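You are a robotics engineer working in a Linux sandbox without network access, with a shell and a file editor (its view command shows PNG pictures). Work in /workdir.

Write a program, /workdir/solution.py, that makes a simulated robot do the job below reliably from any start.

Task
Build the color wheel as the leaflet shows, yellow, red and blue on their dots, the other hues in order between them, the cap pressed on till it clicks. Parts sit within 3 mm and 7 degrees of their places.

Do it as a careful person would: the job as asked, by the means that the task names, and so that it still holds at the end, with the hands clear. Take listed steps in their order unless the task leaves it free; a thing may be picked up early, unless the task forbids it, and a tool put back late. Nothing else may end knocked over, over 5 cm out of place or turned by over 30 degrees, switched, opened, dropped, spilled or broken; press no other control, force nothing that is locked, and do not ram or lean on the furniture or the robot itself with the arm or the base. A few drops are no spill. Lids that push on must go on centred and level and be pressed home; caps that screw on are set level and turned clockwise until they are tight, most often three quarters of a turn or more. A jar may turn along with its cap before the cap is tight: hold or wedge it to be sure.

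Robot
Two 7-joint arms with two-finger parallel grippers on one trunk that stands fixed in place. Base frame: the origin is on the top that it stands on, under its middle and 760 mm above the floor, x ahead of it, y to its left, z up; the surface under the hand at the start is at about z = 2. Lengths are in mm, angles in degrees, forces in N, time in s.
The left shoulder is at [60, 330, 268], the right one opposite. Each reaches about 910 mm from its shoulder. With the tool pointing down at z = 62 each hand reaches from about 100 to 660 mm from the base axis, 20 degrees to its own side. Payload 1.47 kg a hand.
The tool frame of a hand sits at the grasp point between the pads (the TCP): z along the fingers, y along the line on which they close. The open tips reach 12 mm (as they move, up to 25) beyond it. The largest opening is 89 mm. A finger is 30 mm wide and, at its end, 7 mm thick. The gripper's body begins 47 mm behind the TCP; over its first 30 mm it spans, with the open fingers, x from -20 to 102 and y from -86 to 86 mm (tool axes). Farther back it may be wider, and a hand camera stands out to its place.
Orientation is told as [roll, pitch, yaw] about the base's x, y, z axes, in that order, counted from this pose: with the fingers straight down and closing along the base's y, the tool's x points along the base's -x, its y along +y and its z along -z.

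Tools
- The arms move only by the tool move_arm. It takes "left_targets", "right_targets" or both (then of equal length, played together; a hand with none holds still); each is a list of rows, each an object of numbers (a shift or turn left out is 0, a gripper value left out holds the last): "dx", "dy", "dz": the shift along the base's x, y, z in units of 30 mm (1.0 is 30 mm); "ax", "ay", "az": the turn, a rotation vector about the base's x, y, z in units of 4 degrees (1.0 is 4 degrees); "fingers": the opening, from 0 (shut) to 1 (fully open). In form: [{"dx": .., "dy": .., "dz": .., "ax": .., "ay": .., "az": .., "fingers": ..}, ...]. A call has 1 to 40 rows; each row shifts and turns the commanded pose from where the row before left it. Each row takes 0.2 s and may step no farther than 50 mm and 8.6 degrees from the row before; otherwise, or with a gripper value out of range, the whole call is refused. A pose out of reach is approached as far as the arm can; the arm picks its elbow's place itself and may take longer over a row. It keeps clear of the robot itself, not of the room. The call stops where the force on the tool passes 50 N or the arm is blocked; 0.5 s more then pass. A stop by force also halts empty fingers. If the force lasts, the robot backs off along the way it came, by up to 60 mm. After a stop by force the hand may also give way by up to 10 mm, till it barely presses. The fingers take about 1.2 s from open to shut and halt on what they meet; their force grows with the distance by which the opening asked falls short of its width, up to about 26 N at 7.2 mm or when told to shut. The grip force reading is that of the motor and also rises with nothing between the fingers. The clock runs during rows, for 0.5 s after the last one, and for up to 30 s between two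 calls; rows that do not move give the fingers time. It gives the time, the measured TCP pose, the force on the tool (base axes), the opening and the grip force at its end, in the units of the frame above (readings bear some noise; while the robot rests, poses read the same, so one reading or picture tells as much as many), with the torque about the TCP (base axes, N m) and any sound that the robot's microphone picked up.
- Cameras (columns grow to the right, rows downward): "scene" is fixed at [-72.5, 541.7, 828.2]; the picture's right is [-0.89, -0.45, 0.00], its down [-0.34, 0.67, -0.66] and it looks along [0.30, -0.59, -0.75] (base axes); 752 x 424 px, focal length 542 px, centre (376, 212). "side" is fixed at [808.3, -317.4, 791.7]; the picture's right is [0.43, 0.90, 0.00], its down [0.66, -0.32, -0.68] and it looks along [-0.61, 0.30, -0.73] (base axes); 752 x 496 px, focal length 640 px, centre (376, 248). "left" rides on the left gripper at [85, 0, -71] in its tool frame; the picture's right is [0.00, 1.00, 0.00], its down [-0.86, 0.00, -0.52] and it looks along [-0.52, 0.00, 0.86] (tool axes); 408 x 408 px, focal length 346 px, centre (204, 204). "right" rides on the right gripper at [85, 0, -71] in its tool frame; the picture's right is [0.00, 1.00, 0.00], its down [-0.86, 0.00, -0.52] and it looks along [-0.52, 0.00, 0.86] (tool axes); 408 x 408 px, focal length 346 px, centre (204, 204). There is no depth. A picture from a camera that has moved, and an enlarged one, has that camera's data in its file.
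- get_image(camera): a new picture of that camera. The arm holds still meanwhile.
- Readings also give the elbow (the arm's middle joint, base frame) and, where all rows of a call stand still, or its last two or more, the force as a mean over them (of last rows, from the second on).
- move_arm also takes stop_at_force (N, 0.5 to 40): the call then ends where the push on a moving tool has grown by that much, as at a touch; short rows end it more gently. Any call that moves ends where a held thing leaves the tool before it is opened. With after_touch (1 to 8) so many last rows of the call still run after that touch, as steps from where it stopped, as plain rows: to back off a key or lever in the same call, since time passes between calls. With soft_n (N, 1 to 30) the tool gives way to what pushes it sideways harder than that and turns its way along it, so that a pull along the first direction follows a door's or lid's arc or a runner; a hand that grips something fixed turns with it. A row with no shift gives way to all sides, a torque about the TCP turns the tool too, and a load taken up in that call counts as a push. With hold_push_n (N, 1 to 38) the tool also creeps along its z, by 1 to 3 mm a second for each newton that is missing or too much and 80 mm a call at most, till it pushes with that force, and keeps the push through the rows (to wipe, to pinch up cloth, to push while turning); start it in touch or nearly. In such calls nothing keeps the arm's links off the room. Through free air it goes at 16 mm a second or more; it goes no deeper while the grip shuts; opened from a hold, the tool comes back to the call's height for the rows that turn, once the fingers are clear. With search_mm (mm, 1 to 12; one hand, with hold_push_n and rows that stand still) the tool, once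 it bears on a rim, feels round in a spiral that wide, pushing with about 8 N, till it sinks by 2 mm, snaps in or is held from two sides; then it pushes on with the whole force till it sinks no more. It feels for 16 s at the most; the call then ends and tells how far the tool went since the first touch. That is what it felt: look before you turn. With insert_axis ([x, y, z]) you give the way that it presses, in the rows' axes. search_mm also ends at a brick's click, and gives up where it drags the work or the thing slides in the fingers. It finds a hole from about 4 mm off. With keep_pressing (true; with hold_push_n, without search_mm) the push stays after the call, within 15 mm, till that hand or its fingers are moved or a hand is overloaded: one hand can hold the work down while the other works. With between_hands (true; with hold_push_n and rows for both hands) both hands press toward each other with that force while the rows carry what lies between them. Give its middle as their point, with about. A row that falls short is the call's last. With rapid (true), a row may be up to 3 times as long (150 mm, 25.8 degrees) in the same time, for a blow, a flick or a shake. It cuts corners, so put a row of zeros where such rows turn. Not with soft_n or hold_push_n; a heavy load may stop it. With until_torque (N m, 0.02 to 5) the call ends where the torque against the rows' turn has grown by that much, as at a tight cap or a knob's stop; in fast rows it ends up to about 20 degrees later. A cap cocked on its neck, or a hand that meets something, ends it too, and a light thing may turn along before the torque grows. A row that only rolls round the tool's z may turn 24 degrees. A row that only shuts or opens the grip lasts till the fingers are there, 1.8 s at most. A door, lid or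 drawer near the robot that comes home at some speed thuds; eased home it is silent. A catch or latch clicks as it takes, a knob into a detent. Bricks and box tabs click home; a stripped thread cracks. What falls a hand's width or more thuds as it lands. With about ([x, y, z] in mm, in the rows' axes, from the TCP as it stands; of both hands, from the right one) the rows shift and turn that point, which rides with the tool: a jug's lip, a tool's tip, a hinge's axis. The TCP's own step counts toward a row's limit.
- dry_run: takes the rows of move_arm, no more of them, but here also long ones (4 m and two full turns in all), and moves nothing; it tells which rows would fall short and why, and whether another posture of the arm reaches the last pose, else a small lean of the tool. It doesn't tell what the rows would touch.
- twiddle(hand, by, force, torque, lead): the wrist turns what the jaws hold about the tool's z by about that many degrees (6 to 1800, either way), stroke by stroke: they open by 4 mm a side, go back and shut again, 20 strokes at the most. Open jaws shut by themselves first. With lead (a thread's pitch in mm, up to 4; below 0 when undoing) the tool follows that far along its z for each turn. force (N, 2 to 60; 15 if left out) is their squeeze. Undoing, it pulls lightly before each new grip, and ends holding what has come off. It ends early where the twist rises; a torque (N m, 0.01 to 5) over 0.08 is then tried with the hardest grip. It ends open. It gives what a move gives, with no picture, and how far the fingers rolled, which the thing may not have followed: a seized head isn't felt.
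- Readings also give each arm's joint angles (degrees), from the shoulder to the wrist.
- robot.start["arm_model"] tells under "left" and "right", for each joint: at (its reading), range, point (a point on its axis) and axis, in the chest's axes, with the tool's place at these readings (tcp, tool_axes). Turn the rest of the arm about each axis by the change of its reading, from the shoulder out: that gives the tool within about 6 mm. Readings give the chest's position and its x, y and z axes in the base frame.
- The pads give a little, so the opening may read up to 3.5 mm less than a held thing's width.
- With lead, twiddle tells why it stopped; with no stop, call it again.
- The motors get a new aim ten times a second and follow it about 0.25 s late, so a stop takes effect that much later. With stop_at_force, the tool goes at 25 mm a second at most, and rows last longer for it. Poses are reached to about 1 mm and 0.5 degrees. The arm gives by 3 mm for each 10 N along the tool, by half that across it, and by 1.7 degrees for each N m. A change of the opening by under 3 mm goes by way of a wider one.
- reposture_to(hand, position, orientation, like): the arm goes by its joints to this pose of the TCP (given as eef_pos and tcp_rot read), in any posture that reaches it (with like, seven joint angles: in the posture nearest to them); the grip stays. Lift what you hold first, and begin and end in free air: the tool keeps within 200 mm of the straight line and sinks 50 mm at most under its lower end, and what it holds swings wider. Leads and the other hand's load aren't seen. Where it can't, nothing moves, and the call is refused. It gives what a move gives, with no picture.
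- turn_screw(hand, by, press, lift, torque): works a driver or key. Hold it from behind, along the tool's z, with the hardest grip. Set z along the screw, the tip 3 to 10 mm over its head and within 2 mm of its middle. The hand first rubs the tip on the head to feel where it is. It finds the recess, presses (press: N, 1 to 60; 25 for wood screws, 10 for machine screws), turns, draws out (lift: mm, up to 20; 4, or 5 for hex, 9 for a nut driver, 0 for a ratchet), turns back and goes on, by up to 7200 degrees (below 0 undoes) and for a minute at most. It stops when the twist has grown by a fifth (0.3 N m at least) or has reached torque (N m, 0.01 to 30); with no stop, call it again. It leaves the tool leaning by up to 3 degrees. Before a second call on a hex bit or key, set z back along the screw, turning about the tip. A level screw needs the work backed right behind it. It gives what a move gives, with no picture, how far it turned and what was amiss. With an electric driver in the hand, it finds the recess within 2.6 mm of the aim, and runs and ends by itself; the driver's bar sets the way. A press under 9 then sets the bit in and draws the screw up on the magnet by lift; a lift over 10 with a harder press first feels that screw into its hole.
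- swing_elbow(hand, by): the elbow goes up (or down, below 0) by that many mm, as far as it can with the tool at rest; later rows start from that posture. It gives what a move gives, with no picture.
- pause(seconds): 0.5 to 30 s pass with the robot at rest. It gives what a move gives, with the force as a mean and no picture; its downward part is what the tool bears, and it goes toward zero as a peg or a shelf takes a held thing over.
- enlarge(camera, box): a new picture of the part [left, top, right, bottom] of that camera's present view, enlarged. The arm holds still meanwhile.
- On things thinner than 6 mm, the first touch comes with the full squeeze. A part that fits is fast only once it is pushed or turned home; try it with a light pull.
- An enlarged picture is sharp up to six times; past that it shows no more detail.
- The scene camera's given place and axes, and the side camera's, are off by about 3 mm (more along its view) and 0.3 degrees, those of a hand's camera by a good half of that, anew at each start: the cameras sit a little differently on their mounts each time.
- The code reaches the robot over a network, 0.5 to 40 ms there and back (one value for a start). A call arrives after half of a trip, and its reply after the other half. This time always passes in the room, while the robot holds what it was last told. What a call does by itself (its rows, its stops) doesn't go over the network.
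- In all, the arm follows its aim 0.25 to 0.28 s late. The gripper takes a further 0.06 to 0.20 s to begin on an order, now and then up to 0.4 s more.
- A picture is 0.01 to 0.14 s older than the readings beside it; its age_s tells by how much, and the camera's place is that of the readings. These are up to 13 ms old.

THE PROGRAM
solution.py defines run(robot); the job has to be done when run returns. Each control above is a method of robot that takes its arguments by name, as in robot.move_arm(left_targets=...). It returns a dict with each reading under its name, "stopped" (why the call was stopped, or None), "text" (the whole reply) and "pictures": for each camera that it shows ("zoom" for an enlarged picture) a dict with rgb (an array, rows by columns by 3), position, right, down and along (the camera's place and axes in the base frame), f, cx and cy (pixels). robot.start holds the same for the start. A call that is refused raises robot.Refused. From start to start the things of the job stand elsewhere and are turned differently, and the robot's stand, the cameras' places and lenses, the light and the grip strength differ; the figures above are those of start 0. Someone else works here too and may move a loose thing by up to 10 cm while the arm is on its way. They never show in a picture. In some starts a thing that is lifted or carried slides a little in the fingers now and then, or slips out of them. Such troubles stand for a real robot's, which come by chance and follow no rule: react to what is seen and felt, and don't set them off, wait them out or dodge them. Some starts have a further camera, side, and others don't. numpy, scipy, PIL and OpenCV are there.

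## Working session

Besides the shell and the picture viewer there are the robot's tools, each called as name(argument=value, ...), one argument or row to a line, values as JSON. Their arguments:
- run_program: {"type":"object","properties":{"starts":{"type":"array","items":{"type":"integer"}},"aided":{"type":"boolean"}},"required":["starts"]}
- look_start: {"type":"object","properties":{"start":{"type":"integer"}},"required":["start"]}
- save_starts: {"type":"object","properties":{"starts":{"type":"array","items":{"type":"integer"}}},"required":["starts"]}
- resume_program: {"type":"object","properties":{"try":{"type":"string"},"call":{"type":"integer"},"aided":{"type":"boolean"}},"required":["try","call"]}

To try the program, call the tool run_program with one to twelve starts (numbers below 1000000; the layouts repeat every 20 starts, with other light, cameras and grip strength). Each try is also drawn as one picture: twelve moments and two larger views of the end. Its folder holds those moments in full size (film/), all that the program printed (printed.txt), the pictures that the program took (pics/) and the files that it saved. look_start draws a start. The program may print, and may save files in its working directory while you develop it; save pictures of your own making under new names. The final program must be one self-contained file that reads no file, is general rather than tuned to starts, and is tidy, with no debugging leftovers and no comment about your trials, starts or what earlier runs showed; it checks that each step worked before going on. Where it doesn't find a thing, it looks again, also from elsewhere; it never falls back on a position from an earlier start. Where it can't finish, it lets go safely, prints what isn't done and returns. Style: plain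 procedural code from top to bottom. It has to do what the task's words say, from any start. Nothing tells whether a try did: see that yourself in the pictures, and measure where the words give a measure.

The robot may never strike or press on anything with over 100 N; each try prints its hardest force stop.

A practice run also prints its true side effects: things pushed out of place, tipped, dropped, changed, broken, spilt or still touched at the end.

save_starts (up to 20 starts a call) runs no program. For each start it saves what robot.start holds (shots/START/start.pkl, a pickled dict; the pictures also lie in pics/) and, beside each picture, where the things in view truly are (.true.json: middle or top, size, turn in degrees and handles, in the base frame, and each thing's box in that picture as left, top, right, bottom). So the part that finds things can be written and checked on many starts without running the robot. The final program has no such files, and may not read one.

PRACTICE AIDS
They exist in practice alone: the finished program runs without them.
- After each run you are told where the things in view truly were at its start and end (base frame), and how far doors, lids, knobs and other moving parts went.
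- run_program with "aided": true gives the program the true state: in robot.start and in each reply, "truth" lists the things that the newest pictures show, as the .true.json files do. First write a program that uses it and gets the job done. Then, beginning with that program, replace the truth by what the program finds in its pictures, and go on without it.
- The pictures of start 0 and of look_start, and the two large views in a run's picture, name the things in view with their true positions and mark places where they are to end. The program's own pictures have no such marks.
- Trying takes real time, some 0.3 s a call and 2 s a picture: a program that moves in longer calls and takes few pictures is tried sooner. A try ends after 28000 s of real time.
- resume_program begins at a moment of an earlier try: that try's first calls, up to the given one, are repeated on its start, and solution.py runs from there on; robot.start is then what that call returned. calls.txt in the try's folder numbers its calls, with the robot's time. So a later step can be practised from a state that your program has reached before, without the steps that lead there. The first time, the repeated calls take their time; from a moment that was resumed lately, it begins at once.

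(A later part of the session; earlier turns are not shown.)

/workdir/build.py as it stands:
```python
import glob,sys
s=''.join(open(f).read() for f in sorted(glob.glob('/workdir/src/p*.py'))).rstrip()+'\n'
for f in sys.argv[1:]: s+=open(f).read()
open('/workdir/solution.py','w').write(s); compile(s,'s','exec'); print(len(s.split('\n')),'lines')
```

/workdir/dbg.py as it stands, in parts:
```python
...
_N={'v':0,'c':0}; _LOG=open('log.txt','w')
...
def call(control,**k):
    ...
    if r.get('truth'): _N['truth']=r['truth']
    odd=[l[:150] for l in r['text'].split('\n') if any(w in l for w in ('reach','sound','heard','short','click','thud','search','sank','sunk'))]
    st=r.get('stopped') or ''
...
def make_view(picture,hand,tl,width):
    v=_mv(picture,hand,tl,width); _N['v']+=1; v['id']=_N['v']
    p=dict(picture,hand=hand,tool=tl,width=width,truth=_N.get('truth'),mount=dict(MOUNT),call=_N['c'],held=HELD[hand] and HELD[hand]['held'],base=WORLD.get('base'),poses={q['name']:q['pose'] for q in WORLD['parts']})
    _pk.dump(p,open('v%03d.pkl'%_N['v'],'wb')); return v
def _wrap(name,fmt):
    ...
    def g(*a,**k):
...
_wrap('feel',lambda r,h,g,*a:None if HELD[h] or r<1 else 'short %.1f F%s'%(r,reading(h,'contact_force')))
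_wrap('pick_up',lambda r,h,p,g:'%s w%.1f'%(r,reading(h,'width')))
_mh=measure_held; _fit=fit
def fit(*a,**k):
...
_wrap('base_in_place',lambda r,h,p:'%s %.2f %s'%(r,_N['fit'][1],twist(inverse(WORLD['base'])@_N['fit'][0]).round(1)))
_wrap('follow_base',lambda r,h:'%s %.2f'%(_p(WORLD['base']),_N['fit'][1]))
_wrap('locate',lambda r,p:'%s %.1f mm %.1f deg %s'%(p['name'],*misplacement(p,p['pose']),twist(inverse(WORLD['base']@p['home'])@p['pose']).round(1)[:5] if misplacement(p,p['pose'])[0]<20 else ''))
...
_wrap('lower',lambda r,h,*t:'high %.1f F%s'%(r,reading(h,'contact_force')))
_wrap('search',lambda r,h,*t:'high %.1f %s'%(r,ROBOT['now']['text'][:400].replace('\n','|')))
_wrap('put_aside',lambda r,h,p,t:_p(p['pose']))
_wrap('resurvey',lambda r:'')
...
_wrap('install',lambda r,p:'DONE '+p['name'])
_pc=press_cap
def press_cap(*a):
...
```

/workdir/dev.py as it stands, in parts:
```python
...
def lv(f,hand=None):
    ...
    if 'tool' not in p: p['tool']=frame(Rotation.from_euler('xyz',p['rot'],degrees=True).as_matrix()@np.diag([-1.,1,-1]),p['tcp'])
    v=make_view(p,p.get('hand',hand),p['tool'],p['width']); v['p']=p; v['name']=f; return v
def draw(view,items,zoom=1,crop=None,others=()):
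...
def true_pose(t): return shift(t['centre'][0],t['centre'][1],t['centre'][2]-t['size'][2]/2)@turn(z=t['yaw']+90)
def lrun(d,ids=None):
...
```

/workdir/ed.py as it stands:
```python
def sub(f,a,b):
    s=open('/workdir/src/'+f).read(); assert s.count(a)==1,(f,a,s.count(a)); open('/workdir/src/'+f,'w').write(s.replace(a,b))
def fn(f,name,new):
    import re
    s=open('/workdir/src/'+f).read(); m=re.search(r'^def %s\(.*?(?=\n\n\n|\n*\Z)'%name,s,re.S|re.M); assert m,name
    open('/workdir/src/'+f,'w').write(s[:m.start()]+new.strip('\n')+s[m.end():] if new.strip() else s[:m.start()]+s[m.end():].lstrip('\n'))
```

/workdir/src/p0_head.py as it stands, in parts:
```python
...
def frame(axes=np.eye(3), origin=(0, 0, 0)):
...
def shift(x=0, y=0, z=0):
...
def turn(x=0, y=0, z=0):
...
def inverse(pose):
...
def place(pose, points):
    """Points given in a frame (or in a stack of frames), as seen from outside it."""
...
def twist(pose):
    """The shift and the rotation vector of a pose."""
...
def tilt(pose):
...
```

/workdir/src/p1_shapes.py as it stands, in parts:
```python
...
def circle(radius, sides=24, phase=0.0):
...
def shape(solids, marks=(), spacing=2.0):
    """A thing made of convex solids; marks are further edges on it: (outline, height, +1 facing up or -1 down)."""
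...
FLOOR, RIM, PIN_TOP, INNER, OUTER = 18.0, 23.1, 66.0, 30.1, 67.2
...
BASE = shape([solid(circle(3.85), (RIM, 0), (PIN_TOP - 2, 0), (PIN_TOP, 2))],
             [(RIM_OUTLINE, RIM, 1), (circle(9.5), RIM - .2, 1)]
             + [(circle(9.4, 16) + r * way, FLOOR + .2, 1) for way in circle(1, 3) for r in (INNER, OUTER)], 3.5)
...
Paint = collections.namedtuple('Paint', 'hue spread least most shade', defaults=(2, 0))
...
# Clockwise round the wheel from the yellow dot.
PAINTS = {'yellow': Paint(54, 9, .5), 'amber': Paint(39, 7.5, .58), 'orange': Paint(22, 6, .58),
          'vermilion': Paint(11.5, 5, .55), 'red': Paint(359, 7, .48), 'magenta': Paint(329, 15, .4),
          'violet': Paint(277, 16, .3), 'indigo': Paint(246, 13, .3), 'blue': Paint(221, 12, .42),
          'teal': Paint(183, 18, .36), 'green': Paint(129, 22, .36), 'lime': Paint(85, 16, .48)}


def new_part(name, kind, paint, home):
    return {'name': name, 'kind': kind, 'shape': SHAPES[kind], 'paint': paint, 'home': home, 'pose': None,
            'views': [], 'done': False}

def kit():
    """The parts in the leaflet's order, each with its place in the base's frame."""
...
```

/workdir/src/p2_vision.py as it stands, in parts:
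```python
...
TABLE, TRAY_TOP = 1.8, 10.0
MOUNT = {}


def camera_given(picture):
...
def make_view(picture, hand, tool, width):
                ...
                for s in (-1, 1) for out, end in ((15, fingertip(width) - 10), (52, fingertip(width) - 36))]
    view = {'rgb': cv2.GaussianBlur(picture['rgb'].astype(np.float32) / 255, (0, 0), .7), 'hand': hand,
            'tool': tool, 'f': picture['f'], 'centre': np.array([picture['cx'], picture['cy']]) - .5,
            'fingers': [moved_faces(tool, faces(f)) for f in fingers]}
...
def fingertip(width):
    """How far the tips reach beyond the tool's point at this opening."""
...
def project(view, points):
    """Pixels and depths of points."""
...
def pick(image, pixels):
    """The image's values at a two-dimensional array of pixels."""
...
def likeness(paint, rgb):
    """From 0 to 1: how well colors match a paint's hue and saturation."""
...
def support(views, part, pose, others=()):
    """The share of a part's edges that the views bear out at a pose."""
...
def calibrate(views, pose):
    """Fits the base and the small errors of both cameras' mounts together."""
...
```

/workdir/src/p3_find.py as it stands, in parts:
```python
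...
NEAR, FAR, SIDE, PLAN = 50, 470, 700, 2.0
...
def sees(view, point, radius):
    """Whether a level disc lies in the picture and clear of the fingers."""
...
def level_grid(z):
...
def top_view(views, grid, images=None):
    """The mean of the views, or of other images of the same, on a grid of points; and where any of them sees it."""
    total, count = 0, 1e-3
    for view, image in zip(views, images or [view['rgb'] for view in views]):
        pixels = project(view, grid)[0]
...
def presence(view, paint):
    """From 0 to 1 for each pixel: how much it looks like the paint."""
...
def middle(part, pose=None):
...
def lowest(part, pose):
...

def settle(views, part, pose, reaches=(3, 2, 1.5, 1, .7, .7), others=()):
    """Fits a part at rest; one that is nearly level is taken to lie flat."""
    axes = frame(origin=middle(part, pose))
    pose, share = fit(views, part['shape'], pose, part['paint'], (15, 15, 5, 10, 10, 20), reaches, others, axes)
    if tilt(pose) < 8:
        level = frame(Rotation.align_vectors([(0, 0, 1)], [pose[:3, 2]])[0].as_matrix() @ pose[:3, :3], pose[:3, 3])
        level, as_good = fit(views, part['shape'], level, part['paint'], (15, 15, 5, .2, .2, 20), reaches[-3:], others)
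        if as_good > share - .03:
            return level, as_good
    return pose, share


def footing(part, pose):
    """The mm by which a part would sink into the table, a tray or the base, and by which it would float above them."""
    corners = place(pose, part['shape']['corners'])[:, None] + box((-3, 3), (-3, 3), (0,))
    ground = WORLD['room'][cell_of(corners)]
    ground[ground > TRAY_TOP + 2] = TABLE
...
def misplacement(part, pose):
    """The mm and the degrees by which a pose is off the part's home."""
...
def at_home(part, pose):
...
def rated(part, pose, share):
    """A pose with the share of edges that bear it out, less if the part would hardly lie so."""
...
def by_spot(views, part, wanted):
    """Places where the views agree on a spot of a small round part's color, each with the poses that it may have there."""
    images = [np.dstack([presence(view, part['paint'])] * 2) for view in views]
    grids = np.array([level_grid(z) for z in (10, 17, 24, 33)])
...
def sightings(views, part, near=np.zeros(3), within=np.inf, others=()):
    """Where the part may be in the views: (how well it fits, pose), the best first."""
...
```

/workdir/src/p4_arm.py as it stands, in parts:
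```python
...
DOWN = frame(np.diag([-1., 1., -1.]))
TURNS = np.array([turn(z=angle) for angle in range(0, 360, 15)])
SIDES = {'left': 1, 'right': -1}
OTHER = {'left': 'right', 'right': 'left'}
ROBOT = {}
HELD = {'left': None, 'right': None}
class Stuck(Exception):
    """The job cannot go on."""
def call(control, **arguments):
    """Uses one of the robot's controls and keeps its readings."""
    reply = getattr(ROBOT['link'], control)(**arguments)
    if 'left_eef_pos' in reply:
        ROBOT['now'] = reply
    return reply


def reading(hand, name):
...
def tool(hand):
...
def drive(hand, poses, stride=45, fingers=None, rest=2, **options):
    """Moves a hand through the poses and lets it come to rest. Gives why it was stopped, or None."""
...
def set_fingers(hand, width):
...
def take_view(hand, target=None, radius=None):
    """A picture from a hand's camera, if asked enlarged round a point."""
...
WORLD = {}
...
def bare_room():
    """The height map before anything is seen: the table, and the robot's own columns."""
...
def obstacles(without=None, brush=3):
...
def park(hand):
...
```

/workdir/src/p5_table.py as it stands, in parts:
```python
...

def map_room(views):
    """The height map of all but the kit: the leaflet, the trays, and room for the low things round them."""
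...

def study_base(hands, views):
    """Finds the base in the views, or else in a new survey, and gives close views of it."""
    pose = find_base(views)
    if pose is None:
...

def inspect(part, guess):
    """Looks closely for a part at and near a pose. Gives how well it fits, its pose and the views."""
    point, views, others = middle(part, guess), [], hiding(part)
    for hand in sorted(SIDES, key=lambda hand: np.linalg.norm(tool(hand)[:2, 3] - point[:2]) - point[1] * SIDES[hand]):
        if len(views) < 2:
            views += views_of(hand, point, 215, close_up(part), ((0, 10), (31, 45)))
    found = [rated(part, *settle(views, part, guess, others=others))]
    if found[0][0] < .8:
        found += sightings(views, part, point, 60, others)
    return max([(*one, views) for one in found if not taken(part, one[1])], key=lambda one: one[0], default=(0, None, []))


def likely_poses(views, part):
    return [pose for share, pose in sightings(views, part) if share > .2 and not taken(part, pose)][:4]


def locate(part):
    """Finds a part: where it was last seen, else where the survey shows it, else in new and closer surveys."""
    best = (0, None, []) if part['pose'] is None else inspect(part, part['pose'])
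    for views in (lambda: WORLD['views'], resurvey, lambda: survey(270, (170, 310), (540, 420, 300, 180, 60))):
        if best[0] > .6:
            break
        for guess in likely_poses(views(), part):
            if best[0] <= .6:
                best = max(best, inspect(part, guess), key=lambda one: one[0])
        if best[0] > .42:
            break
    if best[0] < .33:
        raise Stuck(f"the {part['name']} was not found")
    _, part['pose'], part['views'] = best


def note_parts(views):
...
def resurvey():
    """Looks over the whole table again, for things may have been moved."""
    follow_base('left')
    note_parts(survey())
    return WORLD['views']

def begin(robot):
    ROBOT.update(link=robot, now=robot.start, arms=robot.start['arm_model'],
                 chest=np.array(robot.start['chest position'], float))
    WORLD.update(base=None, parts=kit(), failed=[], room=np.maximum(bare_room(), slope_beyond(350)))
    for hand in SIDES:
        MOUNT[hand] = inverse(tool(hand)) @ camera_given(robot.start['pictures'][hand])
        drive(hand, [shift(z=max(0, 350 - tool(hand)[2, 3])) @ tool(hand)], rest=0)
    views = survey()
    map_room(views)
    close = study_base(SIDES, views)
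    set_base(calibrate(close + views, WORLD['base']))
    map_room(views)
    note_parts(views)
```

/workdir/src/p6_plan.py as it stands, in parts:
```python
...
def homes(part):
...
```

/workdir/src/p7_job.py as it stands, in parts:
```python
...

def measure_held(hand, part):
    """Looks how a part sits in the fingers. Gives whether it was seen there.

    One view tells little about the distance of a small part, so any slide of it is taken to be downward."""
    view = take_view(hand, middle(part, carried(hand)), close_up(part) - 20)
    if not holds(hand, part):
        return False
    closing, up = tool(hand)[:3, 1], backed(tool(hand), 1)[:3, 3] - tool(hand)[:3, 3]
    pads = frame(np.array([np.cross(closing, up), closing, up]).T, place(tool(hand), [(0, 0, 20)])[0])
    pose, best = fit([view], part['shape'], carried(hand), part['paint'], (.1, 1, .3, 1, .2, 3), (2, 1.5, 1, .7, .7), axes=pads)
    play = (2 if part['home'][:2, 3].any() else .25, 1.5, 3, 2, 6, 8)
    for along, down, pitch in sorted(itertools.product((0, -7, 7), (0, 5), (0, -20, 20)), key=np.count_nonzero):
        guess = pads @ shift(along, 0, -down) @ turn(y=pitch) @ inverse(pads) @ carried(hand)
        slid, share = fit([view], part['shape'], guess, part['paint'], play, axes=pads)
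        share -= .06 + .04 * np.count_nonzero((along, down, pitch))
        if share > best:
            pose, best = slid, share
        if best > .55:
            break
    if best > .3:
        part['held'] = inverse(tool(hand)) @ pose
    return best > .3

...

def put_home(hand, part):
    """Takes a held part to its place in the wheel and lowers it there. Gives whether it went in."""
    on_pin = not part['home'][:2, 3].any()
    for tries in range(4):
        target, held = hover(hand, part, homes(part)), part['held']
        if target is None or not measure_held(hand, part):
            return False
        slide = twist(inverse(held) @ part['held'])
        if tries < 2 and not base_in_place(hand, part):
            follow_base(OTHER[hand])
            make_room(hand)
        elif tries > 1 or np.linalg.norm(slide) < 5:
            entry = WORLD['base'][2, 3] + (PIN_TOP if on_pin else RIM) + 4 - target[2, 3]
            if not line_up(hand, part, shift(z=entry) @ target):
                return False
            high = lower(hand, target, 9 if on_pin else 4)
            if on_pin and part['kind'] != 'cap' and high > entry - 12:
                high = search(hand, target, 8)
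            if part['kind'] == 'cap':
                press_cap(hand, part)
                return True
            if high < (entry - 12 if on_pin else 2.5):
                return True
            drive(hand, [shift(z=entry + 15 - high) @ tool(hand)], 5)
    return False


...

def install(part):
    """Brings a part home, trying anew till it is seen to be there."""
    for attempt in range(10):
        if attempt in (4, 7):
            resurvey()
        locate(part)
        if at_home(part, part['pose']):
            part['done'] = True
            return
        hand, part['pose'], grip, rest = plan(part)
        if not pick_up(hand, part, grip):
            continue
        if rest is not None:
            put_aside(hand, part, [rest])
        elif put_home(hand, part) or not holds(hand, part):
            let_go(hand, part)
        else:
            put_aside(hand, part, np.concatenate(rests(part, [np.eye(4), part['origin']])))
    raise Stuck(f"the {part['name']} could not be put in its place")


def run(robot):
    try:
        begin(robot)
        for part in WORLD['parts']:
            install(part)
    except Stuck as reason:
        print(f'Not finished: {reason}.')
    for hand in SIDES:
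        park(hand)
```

```bash
cd /workdir && cat > t33.py <<'E'
from dev import *
WOOD=np.array([1.17,1.06,.77]); raw=collections.defaultdict(list); wb=collections.defaultdict(list)
for d in sorted(glob.glob('runs/012_start*')+glob.glob('runs/019_start*')+glob.glob('runs/015_start*')):
    vs=lrun(d,range(1,20)); B=vs[-1]['p']['base']; truth={t['name']:t for v in vs[:12] for t in v['p']['truth'] or []}
    spots=place(B,np.c_[circle(OUTER,12),np.full(12,FLOOR)]); s=d[5:]
    for hand in SIDES:
        c=np.concatenate([pick(v['rgb'],project(v,spots)[0][None])[0] for v in vs[12:18] if v['hand']==hand]); c=np.median(c/c.mean(1,keepdims=True),0); g=(WOOD/c).astype(np.float32); s+=' %s'%g
        for hue in PAINTS:
            t=truth.get(hue+' tile')
            if not t or t['centre'][2]<20.5: continue
            P=place(true_pose(t),[(10,14,9),(10,-14,9),(11,0,9),(-11,0,9),(0,11,9),(0,-11,9)])
            col=[pick(v['rgb'],project(v,P)[0][None])[0] for v in vs[:18] if v['hand']==hand and sees(v,np.array(t['centre']),20)]
            if col:
                col=np.median(np.concatenate(col),0)[None,None]
                for D,k in ((raw,1),(wb,g)): h=cv2.cvtColor((col*k).astype(np.float32),cv2.COLOR_RGB2HSV)[0,0]; D[hue].append(((h[0]-PAINTS[hue].hue+180)%360-180,h[1]))
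    print(s)
for hue in PAINTS:
    print(hue,PAINTS[hue][:3],len(raw[hue]),*['| dh %.1f..%.1f sd %.1f sat %.2f..%.2f'%(a[:,0].min(),a[:,0].max(),a[:,0].std(),a[:,1].min(),a[:,1].max()) for a in (np.array(raw[hue]),np.array(wb[hue]))])
E
OMP_NUM_THREADS=1 python t33.py
```

```text
012_start12 [1.02 1.02 0.95] [1.01 1.03 0.95]
012_start14 [1. 1. 1.] [1. 1. 1.]
012_start15 [0.94 1.01 1.1 ] [0.97 1.   1.06]
012_start17 [1.06 0.98 0.94] [1.01 1.   1.  ]
012_start19 [0.94 1.01 1.08] [0.94 1.   1.09]
012_start2 [1.04 0.99 0.97] [1.01 1.   0.98]
012_start7 [0.98 0.99 1.03] [1.03 0.99 0.98]
015_start3 [1.   1.01 0.99] [0.97 1.01 1.03]
015_start7 [0.99 0.99 1.03] [1.02 0.99 0.98]
019_start15 [0.94 1.01 1.08] [0.96 1.   1.07]
019_start17 [1.07 0.98 0.94] [1.   0.99 1.01]
019_start3 [1.   1.01 0.99] [0.97 1.01 1.04]
019_start7 [0.99 0.99 1.03] [1.02 0.99 0.98]
yellow (54, 9, 0.5) 18 | dh -3.5..6.1 sd 2.8 sat 0.73..0.92 | dh -0.6..1.7 sd 0.6 sat 0.73..0.90
amber (39, 7.5, 0.58) 17 | dh -3.1..1.7 sd 1.3 sat 0.79..0.91 | dh -1.5..1.4 sd 0.7 sat 0.79..0.89
orange (22, 6, 0.58) 11 | dh -0.5..3.8 sd 1.3 sat 0.71..0.86 | dh 0.0..2.7 sd 0.7 sat 0.71..0.86
vermilion (11.5, 5, 0.55) 14 | dh -1.6..0.8 sd 0.8 sat 0.73..0.86 | dh -1.7..1.3 sd 0.9 sat 0.75..0.86
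red (359, 7, 0.48) 6 | dh -1.5..3.0 sd 1.5 sat 0.69..0.81 | dh -0.9..3.6 sd 1.4 sat 0.66..0.82
magenta (329, 15, 0.4) 17 | dh -6.7..8.3 sd 4.1 sat 0.65..0.78 | dh -1.6..7.8 sd 2.0 sat 0.62..0.77
violet (277, 16, 0.3) 9 | dh -7.7..9.6 sd 5.5 sat 0.54..0.66 | dh -6.4..-1.8 sd 1.3 sat 0.57..0.65
indigo (246, 13, 0.3) 17 | dh -6.9..3.8 sd 2.9 sat 0.48..0.63 | dh -2.9..1.6 sd 1.0 sat 0.48..0.64
blue (221, 12, 0.42) 21 | dh -2.3..0.5 sd 0.8 sat 0.67..0.84 | dh -3.6..1.1 sd 1.0 sat 0.70..0.83
teal (183, 18, 0.36) 20 | dh -6.9..3.8 sd 3.1 sat 0.59..0.78 | dh -12.1..3.5 sd 3.0 sat 0.59..0.75
green (129, 22, 0.36) 18 | dh -6.5..3.4 sd 3.0 sat 0.54..0.71 | dh -6.2..1.8 sd 1.9 sat 0.55..0.70
lime (85, 16, 0.48) 11 | dh -5.2..6.4 sd 3.3 sat 0.66..0.79 | dh -4.1..2.1 sd 1.5 sat 0.66..0.80
```

```bash
cd /workdir && cp -r src src_bak5 && python - <<'E'
from ed import *
# ---- paints
sub('p1_shapes.py',"""PAINTS = {'yellow': Paint(54, 9, .5), 'amber': Paint(39, 7.5, .58), 'orange': Paint(22, 6, .58),
          'vermilion': Paint(11.5, 5, .55), 'red': Paint(359, 7, .48), 'magenta': Paint(329, 15, .4),
          'violet': Paint(277, 16, .3), 'indigo': Paint(246, 13, .3), 'blue': Paint(221, 12, .42),
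          'teal': Paint(183, 18, .36), 'green': Paint(129, 22, .36), 'lime': Paint(85, 16, .48)}
""","""PAINTS = {'yellow': Paint(54.5, 9, .5), 'amber': Paint(39, 7.5, .58), 'orange': Paint(23, 6, .58),
          'vermilion': Paint(11.5, 5, .55), 'red': Paint(0, 7, .48), 'magenta': Paint(331, 15, .4),
          'violet': Paint(274, 16, .3), 'indigo': Paint(245, 13, .3), 'blue': Paint(220, 12, .42),
          'teal': Paint(181, 18, .36), 'green': Paint(128, 22, .36), 'lime': Paint(84, 16, .48)}
# The base's red, green and blue, as shares of their mean.
WOOD = np.array([1.17, 1.06, .77])
""")
sub('p1_shapes.py',"""'pose': None,
            'views': [], 'done': False}""","""'pose': None,
            'views': [], 'done': False, 'on_pin': not home[:2, 3].any()}""")
sub('p2_vision.py',"""MOUNT = {}
""","""MOUNT, GAIN = {}, {}
""")
sub('p2_vision.py',"""    view = {'rgb': cv2.GaussianBlur(picture['rgb'].astype(np.float32) / 255, (0, 0), .7), 'hand': hand,
""","""    view = {'rgb': cv2.GaussianBlur((picture['rgb'] * GAIN[hand] / 255).astype(np.float32), (0, 0), .7), 'hand': hand,
""")
s=open('/workdir/src/p2_vision.py').read().rstrip('\n')+'''


def balance(views, pose):
    """Takes each camera's color cast out of the views and of all later ones, by the wood of the base at this pose."""
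    spots = place(pose, np.c_[circle(OUTER, 12), np.full(12, FLOOR)])
    for hand in GAIN:
        own = [view for view in views if view['hand'] == hand]
        colors = [color for view in own for spot, color in zip(spots, pick(view['rgb'], project(view, spots[None])[0])[0])
                  if sees(view, spot, 5)]
        if len(colors) > 8:
            GAIN[hand] = np.clip(WOOD / np.median(colors / np.mean(colors, 1, keepdims=True), 0), .82, 1.2)
        for view in own:
            view['rgb'] *= GAIN[hand]


'''
open('/workdir/src/p2_vision.py','w').write(s)
fn('p3_find.py','find_base','''
def find_base(views):
    """The likeliest pose of the base, from its dots or the pieces on them."""
    grid, yaws = level_grid(RIM), range(0, 360, 4)
    paints = [PAINTS[hue]._replace(spread=1.3 * PAINTS[hue].spread) for hue in ('yellow', 'blue', 'red')]
    painted = [np.dstack([likeness(paint, view['rgb']) for paint in paints]) for view in views]
    maps = cv2.GaussianBlur(top_view(views, grid, painted)[0], (0, 0), 2.5).transpose(2, 0, 1) + .1
    scores = np.array([np.prod([np.roll(one, -np.round(r * way / PLAN).astype(int), (0, 1))
                                for one, way in zip(maps, circle(1, 3, yaw)) for r in (INNER, OUTER)], 0) for yaw in yaws])
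    found = []
    for _ in range(4):
        k, i, j = np.unravel_index(scores.argmax(), scores.shape)
        scores[:, np.linalg.norm(grid - grid[i, j], axis=2) < 60] = 0
        found.append(fit([view for view in views if sees(view, grid[i, j], 25)], BASE,
                         shift(*grid[i, j, :2], TABLE) @ turn(z=yaws[k]), None, (20, 20, 2, 1, 1, 10), (8, 6, 5, 4, 3, 2, 2, 1.5)))
    return max(found, key=lambda one: one[1])[0]
''')
sub('p3_find.py','''    total, count = 0, 1e-3
''','''    total, count = np.zeros(grid.shape[:2] + (3,)), np.full(grid.shape[:2] + (1,), 1e-3)
''')
sub('p3_find.py',"presence(view, part['paint'])] * 2)","presence(view, part['paint'])] * 3)")
fn('p3_find.py','settle','''
def settle(views, part, pose, reaches=(3, 2, 1.5, 1, .7, .7), others=()):
    """Fits a part at rest; one that is nearly level is taken to lie flat."""
    axes, flat = frame(origin=middle(part, pose)), (15, 15, 5, .2, .2, 20)
    play = 15, 15, 5, 10, 10, 20
    pose, share = fit(views, part['shape'], pose, part['paint'], play, reaches, others, axes)
    if tilt(pose) < 8:
        level = frame(Rotation.align_vectors([(0, 0, 1)], [pose[:3, 2]])[0].as_matrix() @ pose[:3, :3], pose[:3, 3])
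        level, as_good = fit(views, part['shape'], level, part['paint'], flat, reaches[-3:], others)
        if as_good > share - .03:
            pose, share, play = level, as_good, flat
    if part['on_pin']:  # Shade spoils these parts' dull colors, so their bare edges count as much.
        pose, bare = fit(views, part['shape'], pose, None, play, reaches[-3:], others, frame(origin=middle(part, pose)))
        share = min((share + bare) / 2, 2 * share)
    return pose, share
''')
# ---- arms
sub('p4_arm.py','''    if 'left_eef_pos' in reply:
        ROBOT['now'] = reply
''','''    if 'left_eef_pos' in reply:
        ROBOT['now'] = reply
    if reply.get('heard'):
        ROBOT['sounds'] += f" {reply['heard']}"
''')
sub('p4_arm.py','and keeps its readings."""','and keeps its readings and what was heard."""')
fn('p5_table.py','study_base','''
def study_base(hands, *guesses):
    """Tries one way after another to guess the base's pose. Gives close views of it from the first that holds."""
    for guess in guesses:
        set_base(guess())
        centre = place(WORLD['base'], [(0, 0, RIM)])[0]
        close = [view for hand in hands for view in views_of(hand, centre, 215, None, ((0, 10), (45, 55), (15, 31)))]
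        shares = [fit([view], BASE, WORLD['base'], None, (5, 5, 2, .5, .5, 4), (6, 4, 3, 2, 1.5, 1, 1), hiding())[1] for view in close]
        if len(shares) > 1 and np.median(shares) > .62:
            return close
    raise Stuck('the base was not found')
''')
fn('p5_table.py','follow_base','''
def follow_base(hands):
    """Finds the base anew: where it was, else near there, else anywhere. Gives close views of it."""
    last = WORLD['base']
    close = study_base(hands, lambda: last, lambda: find_base(views_of(hands[0], last[:3, 3], 390)), lambda: find_base(survey()))
    set_base(fit(close, BASE, WORLD['base'], None, (5, 5, .5, .2, .2, 4), (6, 4, 3, 2, 1.5, 1, .7, .7), hiding())[0])
    return close


def nearest_first(point):
    """The hands, the one that is better placed for a point first."""
    return sorted(SIDES, key=lambda hand: np.linalg.norm(tool(hand)[:2, 3] - point[:2]) - point[1] * SIDES[hand])
''')
fn('p5_table.py','inspect','''
def inspect(part, guess):
    """Looks closely for a part at and near a pose. Gives how well it fits, its pose and the views."""
    def judged(pose):
        return rated(part, *settle(views, part, pose, others=others))

    def best():
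        return max([one for one in found if not taken(part, one[1])], key=lambda one: one[0], default=(0, guess))

    point, views, others, home = middle(part, guess), [], hiding(part), WORLD['base'] @ part['home']
    for hand in nearest_first(point):
        if len(views) < 2:
            views += views_of(hand, point, 215, close_up(part), ((0, 10), (31, 45)))
    found = [judged(pose) for pose in (guess, home) if np.linalg.norm(middle(part, pose) - point) < 45]
    if best()[0] < .8:
        found += sightings(views, part, point, 60, others)
        found.append(judged(shift(z=-footing(part, best()[1])[1]) @ best()[1]))
    return *best(), views
''')
fn('p5_table.py','locate','''
def locate(part):
    """Finds a part: where it was last seen, else where the survey shows it, else in new and closer surveys."""
    best = (0, None, []) if part['pose'] is None else inspect(part, part['pose'])
    for views in (lambda: WORLD['views'], resurvey, close_survey):
        if best[0] > .68:
            break
        for guess in likely_poses(views(), part):
            if best[0] <= .68:
                best = max(best, inspect(part, guess), key=lambda one: one[0])
        if best[0] > .55:
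            break
    if best[0] < .4:
        raise Stuck(f"the {part['name']} was not found")
    _, part['pose'], part['views'] = best
''')
sub('p5_table.py','''def map_room(views):''','''def close_survey():
    return survey(270, (170, 310), (540, 420, 300, 180, 60))


def map_room(views):''')
sub('p5_table.py',"    follow_base('left')\n","    follow_base(nearest_first(WORLD['base'][:3, 3])[:1])\n")
fn('p5_table.py','begin','''
def begin(robot):
    """Maps the table, finds the base and the parts, and corrects the hand cameras."""
    ROBOT.update(link=robot, now=robot.start, arms=robot.start['arm_model'], sounds='',
                 chest=np.array(robot.start['chest position'], float))
    WORLD.update(base=None, parts=kit(), failed=[], room=np.maximum(bare_room(), slope_beyond(350)))
    for hand in SIDES:
        MOUNT[hand], GAIN[hand] = inverse(tool(hand)) @ camera_given(robot.start['pictures'][hand]), np.ones(3)
        drive(hand, [shift(z=max(0, 350 - tool(hand)[2, 3])) @ tool(hand)], rest=0)
    map_room(survey())
    close = study_base(SIDES, lambda: find_base(WORLD['views']), lambda: find_base(close_survey()))
    set_base(calibrate(close + WORLD['views'], WORLD['base']))
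    balance(close + WORLD['views'], WORLD['base'])
    map_room(WORLD['views'])
    note_parts(WORLD['views'])
''')
# ---- job
fn('p7_job.py','pick_up','''
def take_hold(hand, part, grip):
    """Checks that a part is still there and grips it. Gives whether it is held."""
    make_room(hand)
    if not travel(hand, backed(part['pose'] @ grip, 65), HANDLES[part['kind']].opening):
        WORLD['failed'].append((hand, part['pose'] @ grip))
        return False
    view, others = take_view(hand, middle(part), close_up(part) - 15), hiding(part)
    pose, _ = settle(part['views'] + [view], part, part['pose'], (2, 1.5, 1, .7), others)
    if support([view], part, pose, others) < .5 * support(part['views'], part, pose, others):
        WORLD['failed'].append((hand, part['pose'] @ grip))
        return False
    part['pose'] = shift(z=footing(part, pose)[0]) @ pose
    goal = part['pose'] @ grip
    drive(hand, [backed(goal, 40)], 20, rest=1)
    short = feel(hand, goal)
    if short > 1.5:
        drive(hand, [backed(tool(hand), 1)])
    if short < 6:
        set_fingers(hand, 0)
    if short >= 6 or not holds(hand, part):
        WORLD['failed'].append((hand, goal))
        let_go(hand, part)
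        return False
    part.update(held=inverse(tool(hand)) @ part['pose'], origin=part['pose'], pose=None)
    HELD[hand] = part
    return True


def lift(hand, part):
    drive(hand, [backed(tool(hand), 14)], 4, rest=0)
    drive(hand, [shift(z=max(85 - lowest(part, carried(hand)), 0)) @ tool(hand)], 20, rest=1)
''')
fn('p7_job.py','measure_held','''
def measure_held(hand, part):
    """Looks how a part sits in the fingers, where it may have slid. Gives whether it was seen there."""
    view = take_view(hand, middle(part, carried(hand)), close_up(part) - 20)
    if not holds(hand, part):
        return False
    closing, up = tool(hand)[:3, 1], backed(tool(hand), 1)[:3, 3] - tool(hand)[:3, 3]
    pads = frame(np.array([np.cross(closing, up), closing, up]).T, place(tool(hand), [(0, 0, 20)])[0])
    paint, fair, good = (None, .62, .8) if part['on_pin'] else (part['paint'], .3, .6)
    pose, best = fit([view], part['shape'], carried(hand), paint, (.3, 1.5, .5, 1, .4, 3), (2, 1.5, 1, .7, .7), axes=pads)
    for along, down, pitch in sorted(itertools.product((0, -6, 6), (0, 5), (0, -18, 18)), key=np.count_nonzero):
        guess = pads @ shift(along, 0, -down) @ turn(y=pitch) @ inverse(pads) @ carried(hand)
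        slid, share = fit([view], part['shape'], guess, paint, (2, 1.5, 3, 2, 6, 8), axes=pads)
        share -= .04 + .03 * np.count_nonzero((along, down, pitch))
        if share > best:
            pose, best = slid, share
        if best > good:
            break
    if best > fair:
        part['held'] = inverse(tool(hand)) @ pose
    return best > fair
''')
fn('p7_job.py','search','''
def search(hand, target):
    """Feels round for the pin. Gives the mm that the held part stays above the target."""
    call('move_arm', **{hand + '_targets': [{'dx': 0.}] * 5}, hold_push_n=8, search_mm=4, insert_axis=[0, 0, -1])
    return carried(hand)[2, 3] - target[2, 3]


def clicked():
    """Whether the cap was heard to snap on, and not to pop off since."""
    return max(ROBOT['sounds'].rfind(sound) for sound in ('snap', 'click')) > ROBOT['sounds'].rfind('pop')


def press(hand, forces):
    """Pushes down, a little harder each time, till the cap clicks."""
    for force in forces:
        if not clicked():
            drive(hand, [shift(z=-2 - .5 * force) @ tool(hand)], 1, stop_at_force=force)
''')
fn('p7_job.py','put_home','''
def put_home(hand, part):
    """Takes a held part to its place in the wheel and lowers it there. Gives whether it went in."""
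    for tries in range(4):
        target, held = hover(hand, part, homes(part)), part['held']
        if target is None or not measure_held(hand, part):
            return False
        slide = twist(inverse(held) @ part['held'])
        if tries < 2 and not base_in_place(hand, part):
            follow_base([OTHER[hand]])
            make_room(hand)
        elif tries > 1 or np.linalg.norm(slide) < 5:
            entry = WORLD['base'][2, 3] + (PIN_TOP if part['on_pin'] else RIM) + 4 - target[2, 3]
            if not line_up(hand, part, shift(z=entry) @ target):
                return False
            seated = max(entry - 12, 3) if part['on_pin'] else 2.5
            high = lower(hand, target, 9 if part['on_pin'] else 4)
            if part['on_pin'] and high > seated:
                high = search(hand, target)
            if high < seated:
                if part['kind'] == 'cap':
                    press(hand, (9, 13))
                return True
            drive(hand, [shift(z=entry + 15 - high) @ tool(hand)], 5)
    return False
''')
fn('p7_job.py','press_cap','''
def press_cap(part):
    """Pushes on the cap with shut fingertips."""
    poses = part['pose'] @ shift(z=part['shape']['corners'][:, 2].max() + fingertip(0) + 30) @ TURNS @ DOWN
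    costs = {hand: ease(hand, poses, 0, obstacles()) for hand in SIDES}
    hand = min(SIDES, key=lambda hand: costs[hand].min())
    goal = poses[costs[hand].argmin()]
    make_room(hand)
    set_fingers(hand, 0)
    if travel(hand, goal):
        feel(hand, shift(z=-33) @ goal)
        press(hand, (10, 16, 22, 28))
        drive(hand, [goal], 10)
    WORLD['failed'].append((hand, goal))


def swivel(hand, part):
    """Turns the held pointer on the pin till it points as on the leaflet."""
    home = WORLD['base'] @ part['home']
    yaw = (twist(inverse(carried(hand)) @ home)[5] + 90) % 180 - 90
    steps = [home @ turn(z=angle) @ inverse(home) @ tool(hand) for angle in np.linspace(0, yaw, int(abs(yaw) / 4) + 2)[1:]]
    drive(hand, steps, stop_at_force=8)
''')
fn('p7_job.py','install','''
def install(part):
    """Brings a part home, trying anew till it is seen to be there."""
    part['done'] = False
    for attempt in range(12):
        if attempt in (4, 8):
            resurvey()
        locate(part)
        distance = misplacement(part, part['pose'])[0]
        if part['kind'] == 'cap' and distance < 4 and not clicked():
            press_cap(part)
        elif at_home(part, part['pose']):
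            part['done'] = True
            return
        elif part['kind'] == 'cap' and clicked():
            follow_base(nearest_first(WORLD['base'][:3, 3])[:1])
        else:
            move(part, part['kind'] == 'pointer' and distance < 3)
    raise Stuck(f"the {part['name']} could not be put in its place")


def review():
    """Looks over the wheel. Gives the parts that were put in but are not seen to be in their places."""
    views, astray = follow_base(nearest_first(WORLD['base'][:3, 3])[:1]), []
    for part in (part for part in WORLD['parts'] if part['done']):
        part['pose'], share = settle(views, part, part['pose'], others=hiding(part))
        astray += [part] * (part['kind'] != 'collar' and (share < .45 or not at_home(part, part['pose'])))
    return astray


def stand_clear():
    """Sets down what is still held and takes both hands away."""
    for hand in sorted(SIDES, key=lambda hand: HELD[hand] is None):
        if HELD[hand]:
            put_aside(hand, HELD[hand])
        park(hand)
''')
sub('p7_job.py','def install(part):','''def move(part, only_turn):
    """Makes one try to bring a located part home, or to where it can be gripped better."""
    hand, part['pose'], grip, rest = plan(part)
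    if not take_hold(hand, part, grip):
        return
    if only_turn:
        swivel(hand, part)
        let_go(hand, part)
        return
    lift(hand, part)
    if rest is None and put_home(hand, part):
        let_go(hand, part)
    else:
        put_aside(hand, part, rest)


def install(part):''')
fn('p7_job.py','put_aside','''
def put_aside(hand, part, rest=None):
    """Sets a held part down at the pose given, else on a free spot or where it was picked up, else where it is."""
    if holds(hand, part):
        poses = [rest] if rest is not None else np.concatenate(rests(part, [np.eye(4), part['origin']]))
        target = hover(hand, part, [(pose, 0) for pose in poses] + [(part['origin'], 30)])
        if target is not None and measure_held(hand, part):
            line_up(hand, part, shift(z=10) @ target)
        if holds(hand, part):
            lower(hand, shift(z=-lowest(part, carried(hand))) @ carried(hand))
    let_go(hand, part)
''')
fn('p7_job.py','run','''
def run(robot):
    try:
        begin(robot)
        for stage in (WORLD['parts'][:-3], WORLD['parts'][-3:]):
            for _ in range(3):
                for part in stage:
                    install(part)
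                stage = review()
                if not stage:
                    break
    except (Stuck, robot.Refused) as reason:
        print(f'Stopped: {reason}.')
    stand_clear()
    missing = [part['name'] for part in WORLD['parts'] if not part['done']]
    print(f"Not done: {', '.join(missing)}." if missing else 'The color wheel is built.')
''')
E
sed -i "s/_wrap('pick_up'/_wrap('take_hold'/; s/mount=dict(MOUNT),/mount=dict(MOUNT),gain=dict(GAIN),/" dbg.py
python - <<'E'
s=open('/workdir/dbg.py').read()
s=s[:s.index('_pc=press_cap')]+'''_wrap('press',lambda r,h,f:'%s F%s z%.1f'%(clicked(),reading(h,'contact_force'),tool(h)[2,3]))
_wrap('press_cap',lambda r,p:repr(ROBOT['sounds']))
_wrap('swivel',lambda r,h,p:'')
_wrap('balance',lambda r,*a:str({h:g.round(2).tolist() for h,g in GAIN.items()}))
_wrap('review',lambda r:'astray %s '%[p['name'] for p in r]+' '.join('%.1f/%.0f'%misplacement(p,p['pose']) for p in WORLD['parts'] if p['done'])+' s%s'%np.round(100*np.array(_N['st'][-sum(p['done'] for p in WORLD['parts']):])).astype(int))
_st=settle
def settle(*a,**k):
    r=_st(*a,**k); _N['st']=_N.get('st',[])[-30:]+[r[1]]; return r
'''
s=s.replace("_wrap('put_aside',lambda r,h,p,t:","_wrap('put_aside',lambda r,h,p,*t:").replace("%(r,ROBOT['now']['text'][:400].replace('\\n','|'))","%(r,'')")
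s=s.replace("if any(w in l for w in","if not l.startswith('stopped') and any(w in l for w in")
open('/workdir/dbg.py','w').write(s)
s=open('/workdir/dev.py').read()
s=s.replace("    v=make_view(","    GAIN.update(p.get('gain',{h:np.ones(3) for h in SIDES}))\n    v=make_view(")
open('/workdir/dev.py','w').write(s)
open('/workdir/x2.py','w').write('''
def run(robot):
    try:
        begin(robot)
        for part in WORLD['parts'][-3:]:
            install(part)
        review()
    except Stuck as reason:
        print(f'Not finished: {reason}.')
    stand_clear()
''')
E
python build.py dbg.py x2.py
```

```text
1612 lines
```

```bash
cd /workdir && python - <<'E'
from ed import *
fn('p7_job.py','run','''
def assemble(parts):
    """Puts parts in, then looks over the wheel and puts right what has shifted."""
    for may_review in (True, True, False):
        for part in parts:
            install(part)
        parts = review() if may_review and parts else []


def run(robot):
    try:
        begin(robot)
        assemble(WORLD['parts'][:-3])
        assemble(WORLD['parts'][-3:])
    except (Stuck, robot.Refused) as reason:
        print(f'Stopped: {reason}.')
    stand_clear()
    missing = [part['name'] for part in WORLD['parts'] if not part['done']]
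    print(f"Not done: {', '.join(missing)}." if missing else 'The color wheel is built.')
''')
E
python build.py dbg.py
```

```text
1605 lines
```

run_program(
  starts=[3,7,15,17],
  aided=true,
)

```text
start 3: the program ran to its end; ended at 1222 s after 829 calls; force stops 0; side effects: none; picture: runs/020_start3/film.png
truly, at the start (base frame, mm): color wheel base middle [267.0, 60.0, 35.0], turned -90.0 degrees; yellow tile middle [267.0, 315.0, 23.0], turned -90.0 degrees; amber tile middle [325.0, 260.0, 21.0], turned -98.0 degrees; orange tile middle [209.0, 370.0, 23.0], turned 90.0 degrees; vermilion tile middle [337.0, 445.0, 21.0], turned 172.0 degrees; red tile middle [163.0, 223.0, 17.0], turned -131.0 degrees; magenta tile middle [325.0, 370.0, 21.0], turned -105.0 degrees; violet tile middle [209.0, 425.0, 23.0], turned -90.0 degrees; indigo tile middle [267.0, 370.0, 21.0], turned -98.0 degrees; blue tile middle [325.0, 315.0, 23.0], turned 80.0 degrees; teal tile middle [202.0, 295.0, 21.0], turned 79.0 degrees; green tile middle [267.0, 260.0, 23.0], turned 90.0 degrees; lime tile middle [267.0, 456.0, 21.0], turned -138.0 degrees; yellow center piece middle [265.0, -163.0, 23.0], turned -90.0 degrees; red center piece middle [323.0, -163.0, 23.0], turned -90.0 degrees; blue center piece middle [207.0, -163.0, 23.0], turned -90.0 degrees
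truly, at the end (base frame, mm): color wheel base middle [267.0, 60.0, 35.0], turned -90.0 degrees; yellow tile middle [335.0, 61.0, 33.0], turned -90.0 degrees; amber tile middle [325.0, 26.0, 31.0], turned -120.0 degrees; orange tile middle [301.0, 2.0, 33.0], turned -151.0 degrees; vermilion tile middle [267.0, -7.0, 31.0], turned 180.0 degrees; red tile middle [234.0, 1.0, 33.0], turned 150.0 degrees; magenta tile middle [210.0, 27.0, 31.0], turned 120.0 degrees; violet tile middle [200.0, 60.0, 33.0], turned 90.0 degrees; indigo tile middle [210.0, 94.0, 31.0], turned 60.0 degrees; blue tile middle [233.0, 118.0, 33.0], turned 30.0 degrees; teal tile middle [267.0, 127.0, 31.0], turned 0.0 degrees; green tile middle [301.0, 118.0, 33.0], turned -30.0 degrees; lime tile middle [325.0, 93.0, 31.0], turned -60.0 degrees; yellow center piece middle [297.0, 60.0, 33.0], turned -90.0 degrees; red center piece middle [252.0, 34.0, 33.0], turned 150.0 degrees; blue center piece middle [253.0, 86.0, 33.0], turned 30.0 degrees
The color wheel is built.

start 7: the program ran to its end; ended at 1145 s after 712 calls; force stops 0; side effects: none; picture: runs/020_start7/film.png
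truly, at the start (base frame, mm): color wheel base middle [243.0, -23.0, 35.0], turned -80.0 degrees; yellow tile middle [267.0, 265.0, 23.0], turned -90.0 degrees; amber tile middle [325.0, 210.0, 21.0], turned -98.0 degrees; orange tile middle [165.0, 330.0, 18.0], turned -89.0 degrees; vermilion tile middle [325.0, 375.0, 21.0], turned -80.0 degrees; red tile middle [167.0, 190.0, 19.0], turned -71.0 degrees; magenta tile middle [325.0, 320.0, 21.0], turned -105.0 degrees; violet tile middle [200.0, 397.0, 23.0], turned -6.0 degrees; indigo tile middle [267.0, 320.0, 21.0], turned -98.0 degrees; blue tile middle [325.0, 265.0, 23.0], turned 80.0 degrees; teal tile middle [209.0, 265.0, 21.0], turned -80.0 degrees; green tile middle [267.0, 210.0, 23.0], turned 90.0 degrees; lime tile middle [267.0, 375.0, 21.0], turned 80.0 degrees; yellow center piece middle [265.0, -213.0, 23.0], turned -90.0 degrees; red center piece middle [323.0, -213.0, 23.0], turned -90.0 degrees; blue center piece middle [182.0, -207.0, 23.0], turned 108.0 degrees
truly, at the end (base frame, mm): color wheel base middle [243.0, -23.0, 35.0], turned -80.0 degrees; yellow tile middle [309.0, -12.0, 33.0], turned -79.0 degrees; amber tile middle [325.0, 210.0, 21.0], turned -98.0 degrees; orange tile middle [165.0, 330.0, 18.0], turned -89.0 degrees; vermilion tile middle [325.0, 375.0, 21.0], turned -80.0 degrees; red tile middle [221.0, -86.0, 33.0], turned 160.0 degrees; magenta tile middle [325.0, 320.0, 21.0], turned -105.0 degrees; violet tile middle [178.0, -35.0, 33.0], turned 100.0 degrees; indigo tile middle [267.0, 320.0, 21.0], turned -98.0 degrees; blue tile middle [201.0, 28.0, 33.0], turned 40.0 degrees; teal tile middle [209.0, 265.0, 21.0], turned -80.0 degrees; green tile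 middle [266.0, 40.0, 33.0], turned -20.0 degrees; lime tile middle [267.0, 375.0, 21.0], turned 80.0 degrees; yellow center piece middle [272.0, -18.0, 33.0], turned -80.0 degrees; red center piece middle [234.0, -51.0, 33.0], turned 160.0 degrees; blue center piece middle [224.0, 0.0, 33.0], turned 40.0 degrees
Stopped: the orange tile could not be put in its place.
Not done: orange tile, lime tile, teal tile, indigo tile, magenta tile, vermilion tile, amber tile, collar, pointer, cap.

start 15: the program crashed; ended at 1255 s after 906 calls; force stops 0; side effects: none; picture: runs/020_start15/film.png
truly, at the start (base frame, mm): color wheel base middle [267.0, 60.0, 35.0], turned -90.0 degrees; yellow tile middle [267.0, 315.0, 23.0], turned -90.0 degrees; amber tile middle [339.0, 251.0, 21.0], turned 119.0 degrees; orange tile middle [209.0, 370.0, 23.0], turned 90.0 degrees; vermilion tile middle [325.0, 425.0, 21.0], turned -80.0 degrees; red tile middle [183.0, 219.0, 19.0], turned -53.0 degrees; magenta tile middle [325.0, 370.0, 21.0], turned -105.0 degrees; violet tile middle [189.0, 438.0, 23.0], turned -42.0 degrees; indigo tile middle [267.0, 370.0, 21.0], turned -98.0 degrees; blue tile middle [325.0, 315.0, 23.0], turned 80.0 degrees; teal tile middle [209.0, 315.0, 21.0], turned -80.0 degrees; green tile middle [267.0, 260.0, 23.0], turned 90.0 degrees; lime tile middle [259.0, 461.0, 19.0], turned 39.0 degrees; yellow center piece middle [265.0, -163.0, 23.0], turned -90.0 degrees; red center piece middle [303.0, -80.0, 15.0], turned 17.0 degrees; blue center piece middle [207.0, -163.0, 23.0], turned -90.0 degrees
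truly, at the end (base frame, mm): color wheel base middle [267.0, 60.0, 35.0], turned -90.0 degrees; yellow tile middle [334.0, 59.0, 33.0], turned -90.0 degrees; amber tile middle [325.0, 26.0, 31.0], turned -120.0 degrees; orange tile middle [300.0, 2.0, 33.0], turned -151.0 degrees; vermilion tile middle [267.0, -6.0, 31.0], turned 180.0 degrees; red tile middle [233.0, 3.0, 33.0], turned 150.0 degrees; magenta tile middle [210.0, 27.0, 31.0], turned 120.0 degrees; violet tile middle [200.0, 61.0, 33.0], turned 91.0 degrees; indigo tile middle [209.0, 93.0, 31.0], turned 60.0 degrees; blue tile middle [234.0, 118.0, 33.0], turned 30.0 degrees; teal tile middle [268.0, 127.0, 31.0], turned 0.0 degrees; green tile middle [301.0, 118.0, 33.0], turned -31.0 degrees; lime tile middle [325.0, 94.0, 31.0], turned -61.0 degrees; yellow center piece middle [297.0, 59.0, 33.0], turned -90.0 degrees; red center piece middle [252.0, 35.0, 33.0], turned 150.0 degrees; blue center piece middle [252.0, 86.0, 33.0], turned 30.0 degrees
Traceback (most recent call last):
  File "solution.py", line 1529, in run
    assemble(WORLD['parts'][:-3])
    ~~~~~~~~^^^^^^^^^^^^^^^^^^^^^
  File "solution.py", line 1523, in assemble
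    parts = review() if may_review and parts else []
            ~~~~~~^^
  File "solution.py", line 1563, in g
    t=_time.process_time(); r=f(*a,**k); s=fmt(r,*a,**k)
                              ~^^^^^^^^
  File "solution.py", line 1506, in review
    astray += [part] * (part['kind'] != 'collar' and (share < .45 or not at_home(part, part['pose'])))
              ~~~~~~~^~~~~~~~~~~~~~~~~~~~~~~~~~~~~~~~~~~~~~~~~~~~~~~~~~~~~~~~~~~~~~~~~~~~~~~~~~~~~~~~~
TypeError: can't multiply sequence by non-int of type 'numpy.bool'

start 17: the program ran to its end; ended at 1612 s after 1028 calls; force stops 0; side effects: none; picture: runs/020_start17/film.png
truly, at the start (base frame, mm): color wheel base middle [268.0, -194.0, 35.0], turned -89.0 degrees; yellow tile middle [267.0, 65.0, 23.0], turned -90.0 degrees; amber tile middle [363.0, -31.0, 18.0], turned -107.0 degrees; orange tile middle [209.0, 120.0, 23.0], turned 90.0 degrees; vermilion tile middle [331.0, 192.0, 21.0], turned -96.0 degrees; red tile middle [185.0, -35.0, 17.0], turned -81.0 degrees; magenta tile middle [342.0, 125.0, 21.0], turned 96.0 degrees; violet tile middle [162.0, 182.0, 18.0], turned 75.0 degrees; indigo tile middle [267.0, 120.0, 21.0], turned -98.0 degrees; blue tile middle [325.0, 65.0, 23.0], turned 80.0 degrees; teal tile middle [208.0, 23.0, 21.0], turned -9.0 degrees; green tile middle [290.0, -28.0, 20.0], turned 33.0 degrees; lime tile middle [267.0, 175.0, 21.0], turned 80.0 degrees; yellow center piece middle [268.0, -346.0, 20.0], turned -88.0 degrees; red center piece middle [316.0, -435.0, 23.0], turned 179.0 degrees; blue center piece middle [207.0, -413.0, 23.0], turned -90.0 degrees
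truly, at the end (base frame, mm): color wheel base middle [269.0, -196.0, 35.0], turned -89.0 degrees; yellow tile middle [336.0, -195.0, 33.0], turned -89.0 degrees; amber tile middle [327.0, -228.0, 31.0], turned -119.0 degrees; orange tile middle [302.0, -254.0, 33.0], turned -149.0 degrees; vermilion tile middle [269.0, -262.0, 31.0], turned -179.0 degrees; red tile middle [235.0, -254.0, 33.0], turned 151.0 degrees; magenta tile middle [211.0, -230.0, 31.0], turned 120.0 degrees; violet tile middle [201.0, -197.0, 33.0], turned 91.0 degrees; indigo tile middle [211.0, -163.0, 31.0], turned 61.0 degrees; blue tile middle [235.0, -138.0, 33.0], turned 31.0 degrees; teal tile middle [268.0, -128.0, 31.0], turned 1.0 degrees; green tile middle [302.0, -137.0, 33.0], turned -29.0 degrees; lime tile middle [326.0, -161.0, 31.0], turned -59.0 degrees; yellow center piece middle [299.0, -195.0, 33.0], turned -89.0 degrees; red center piece middle [254.0, -222.0, 33.0], turned 151.0 degrees; blue center piece middle [253.0, -170.0, 33.0], turned 31.0 degrees
The color wheel is built.
```

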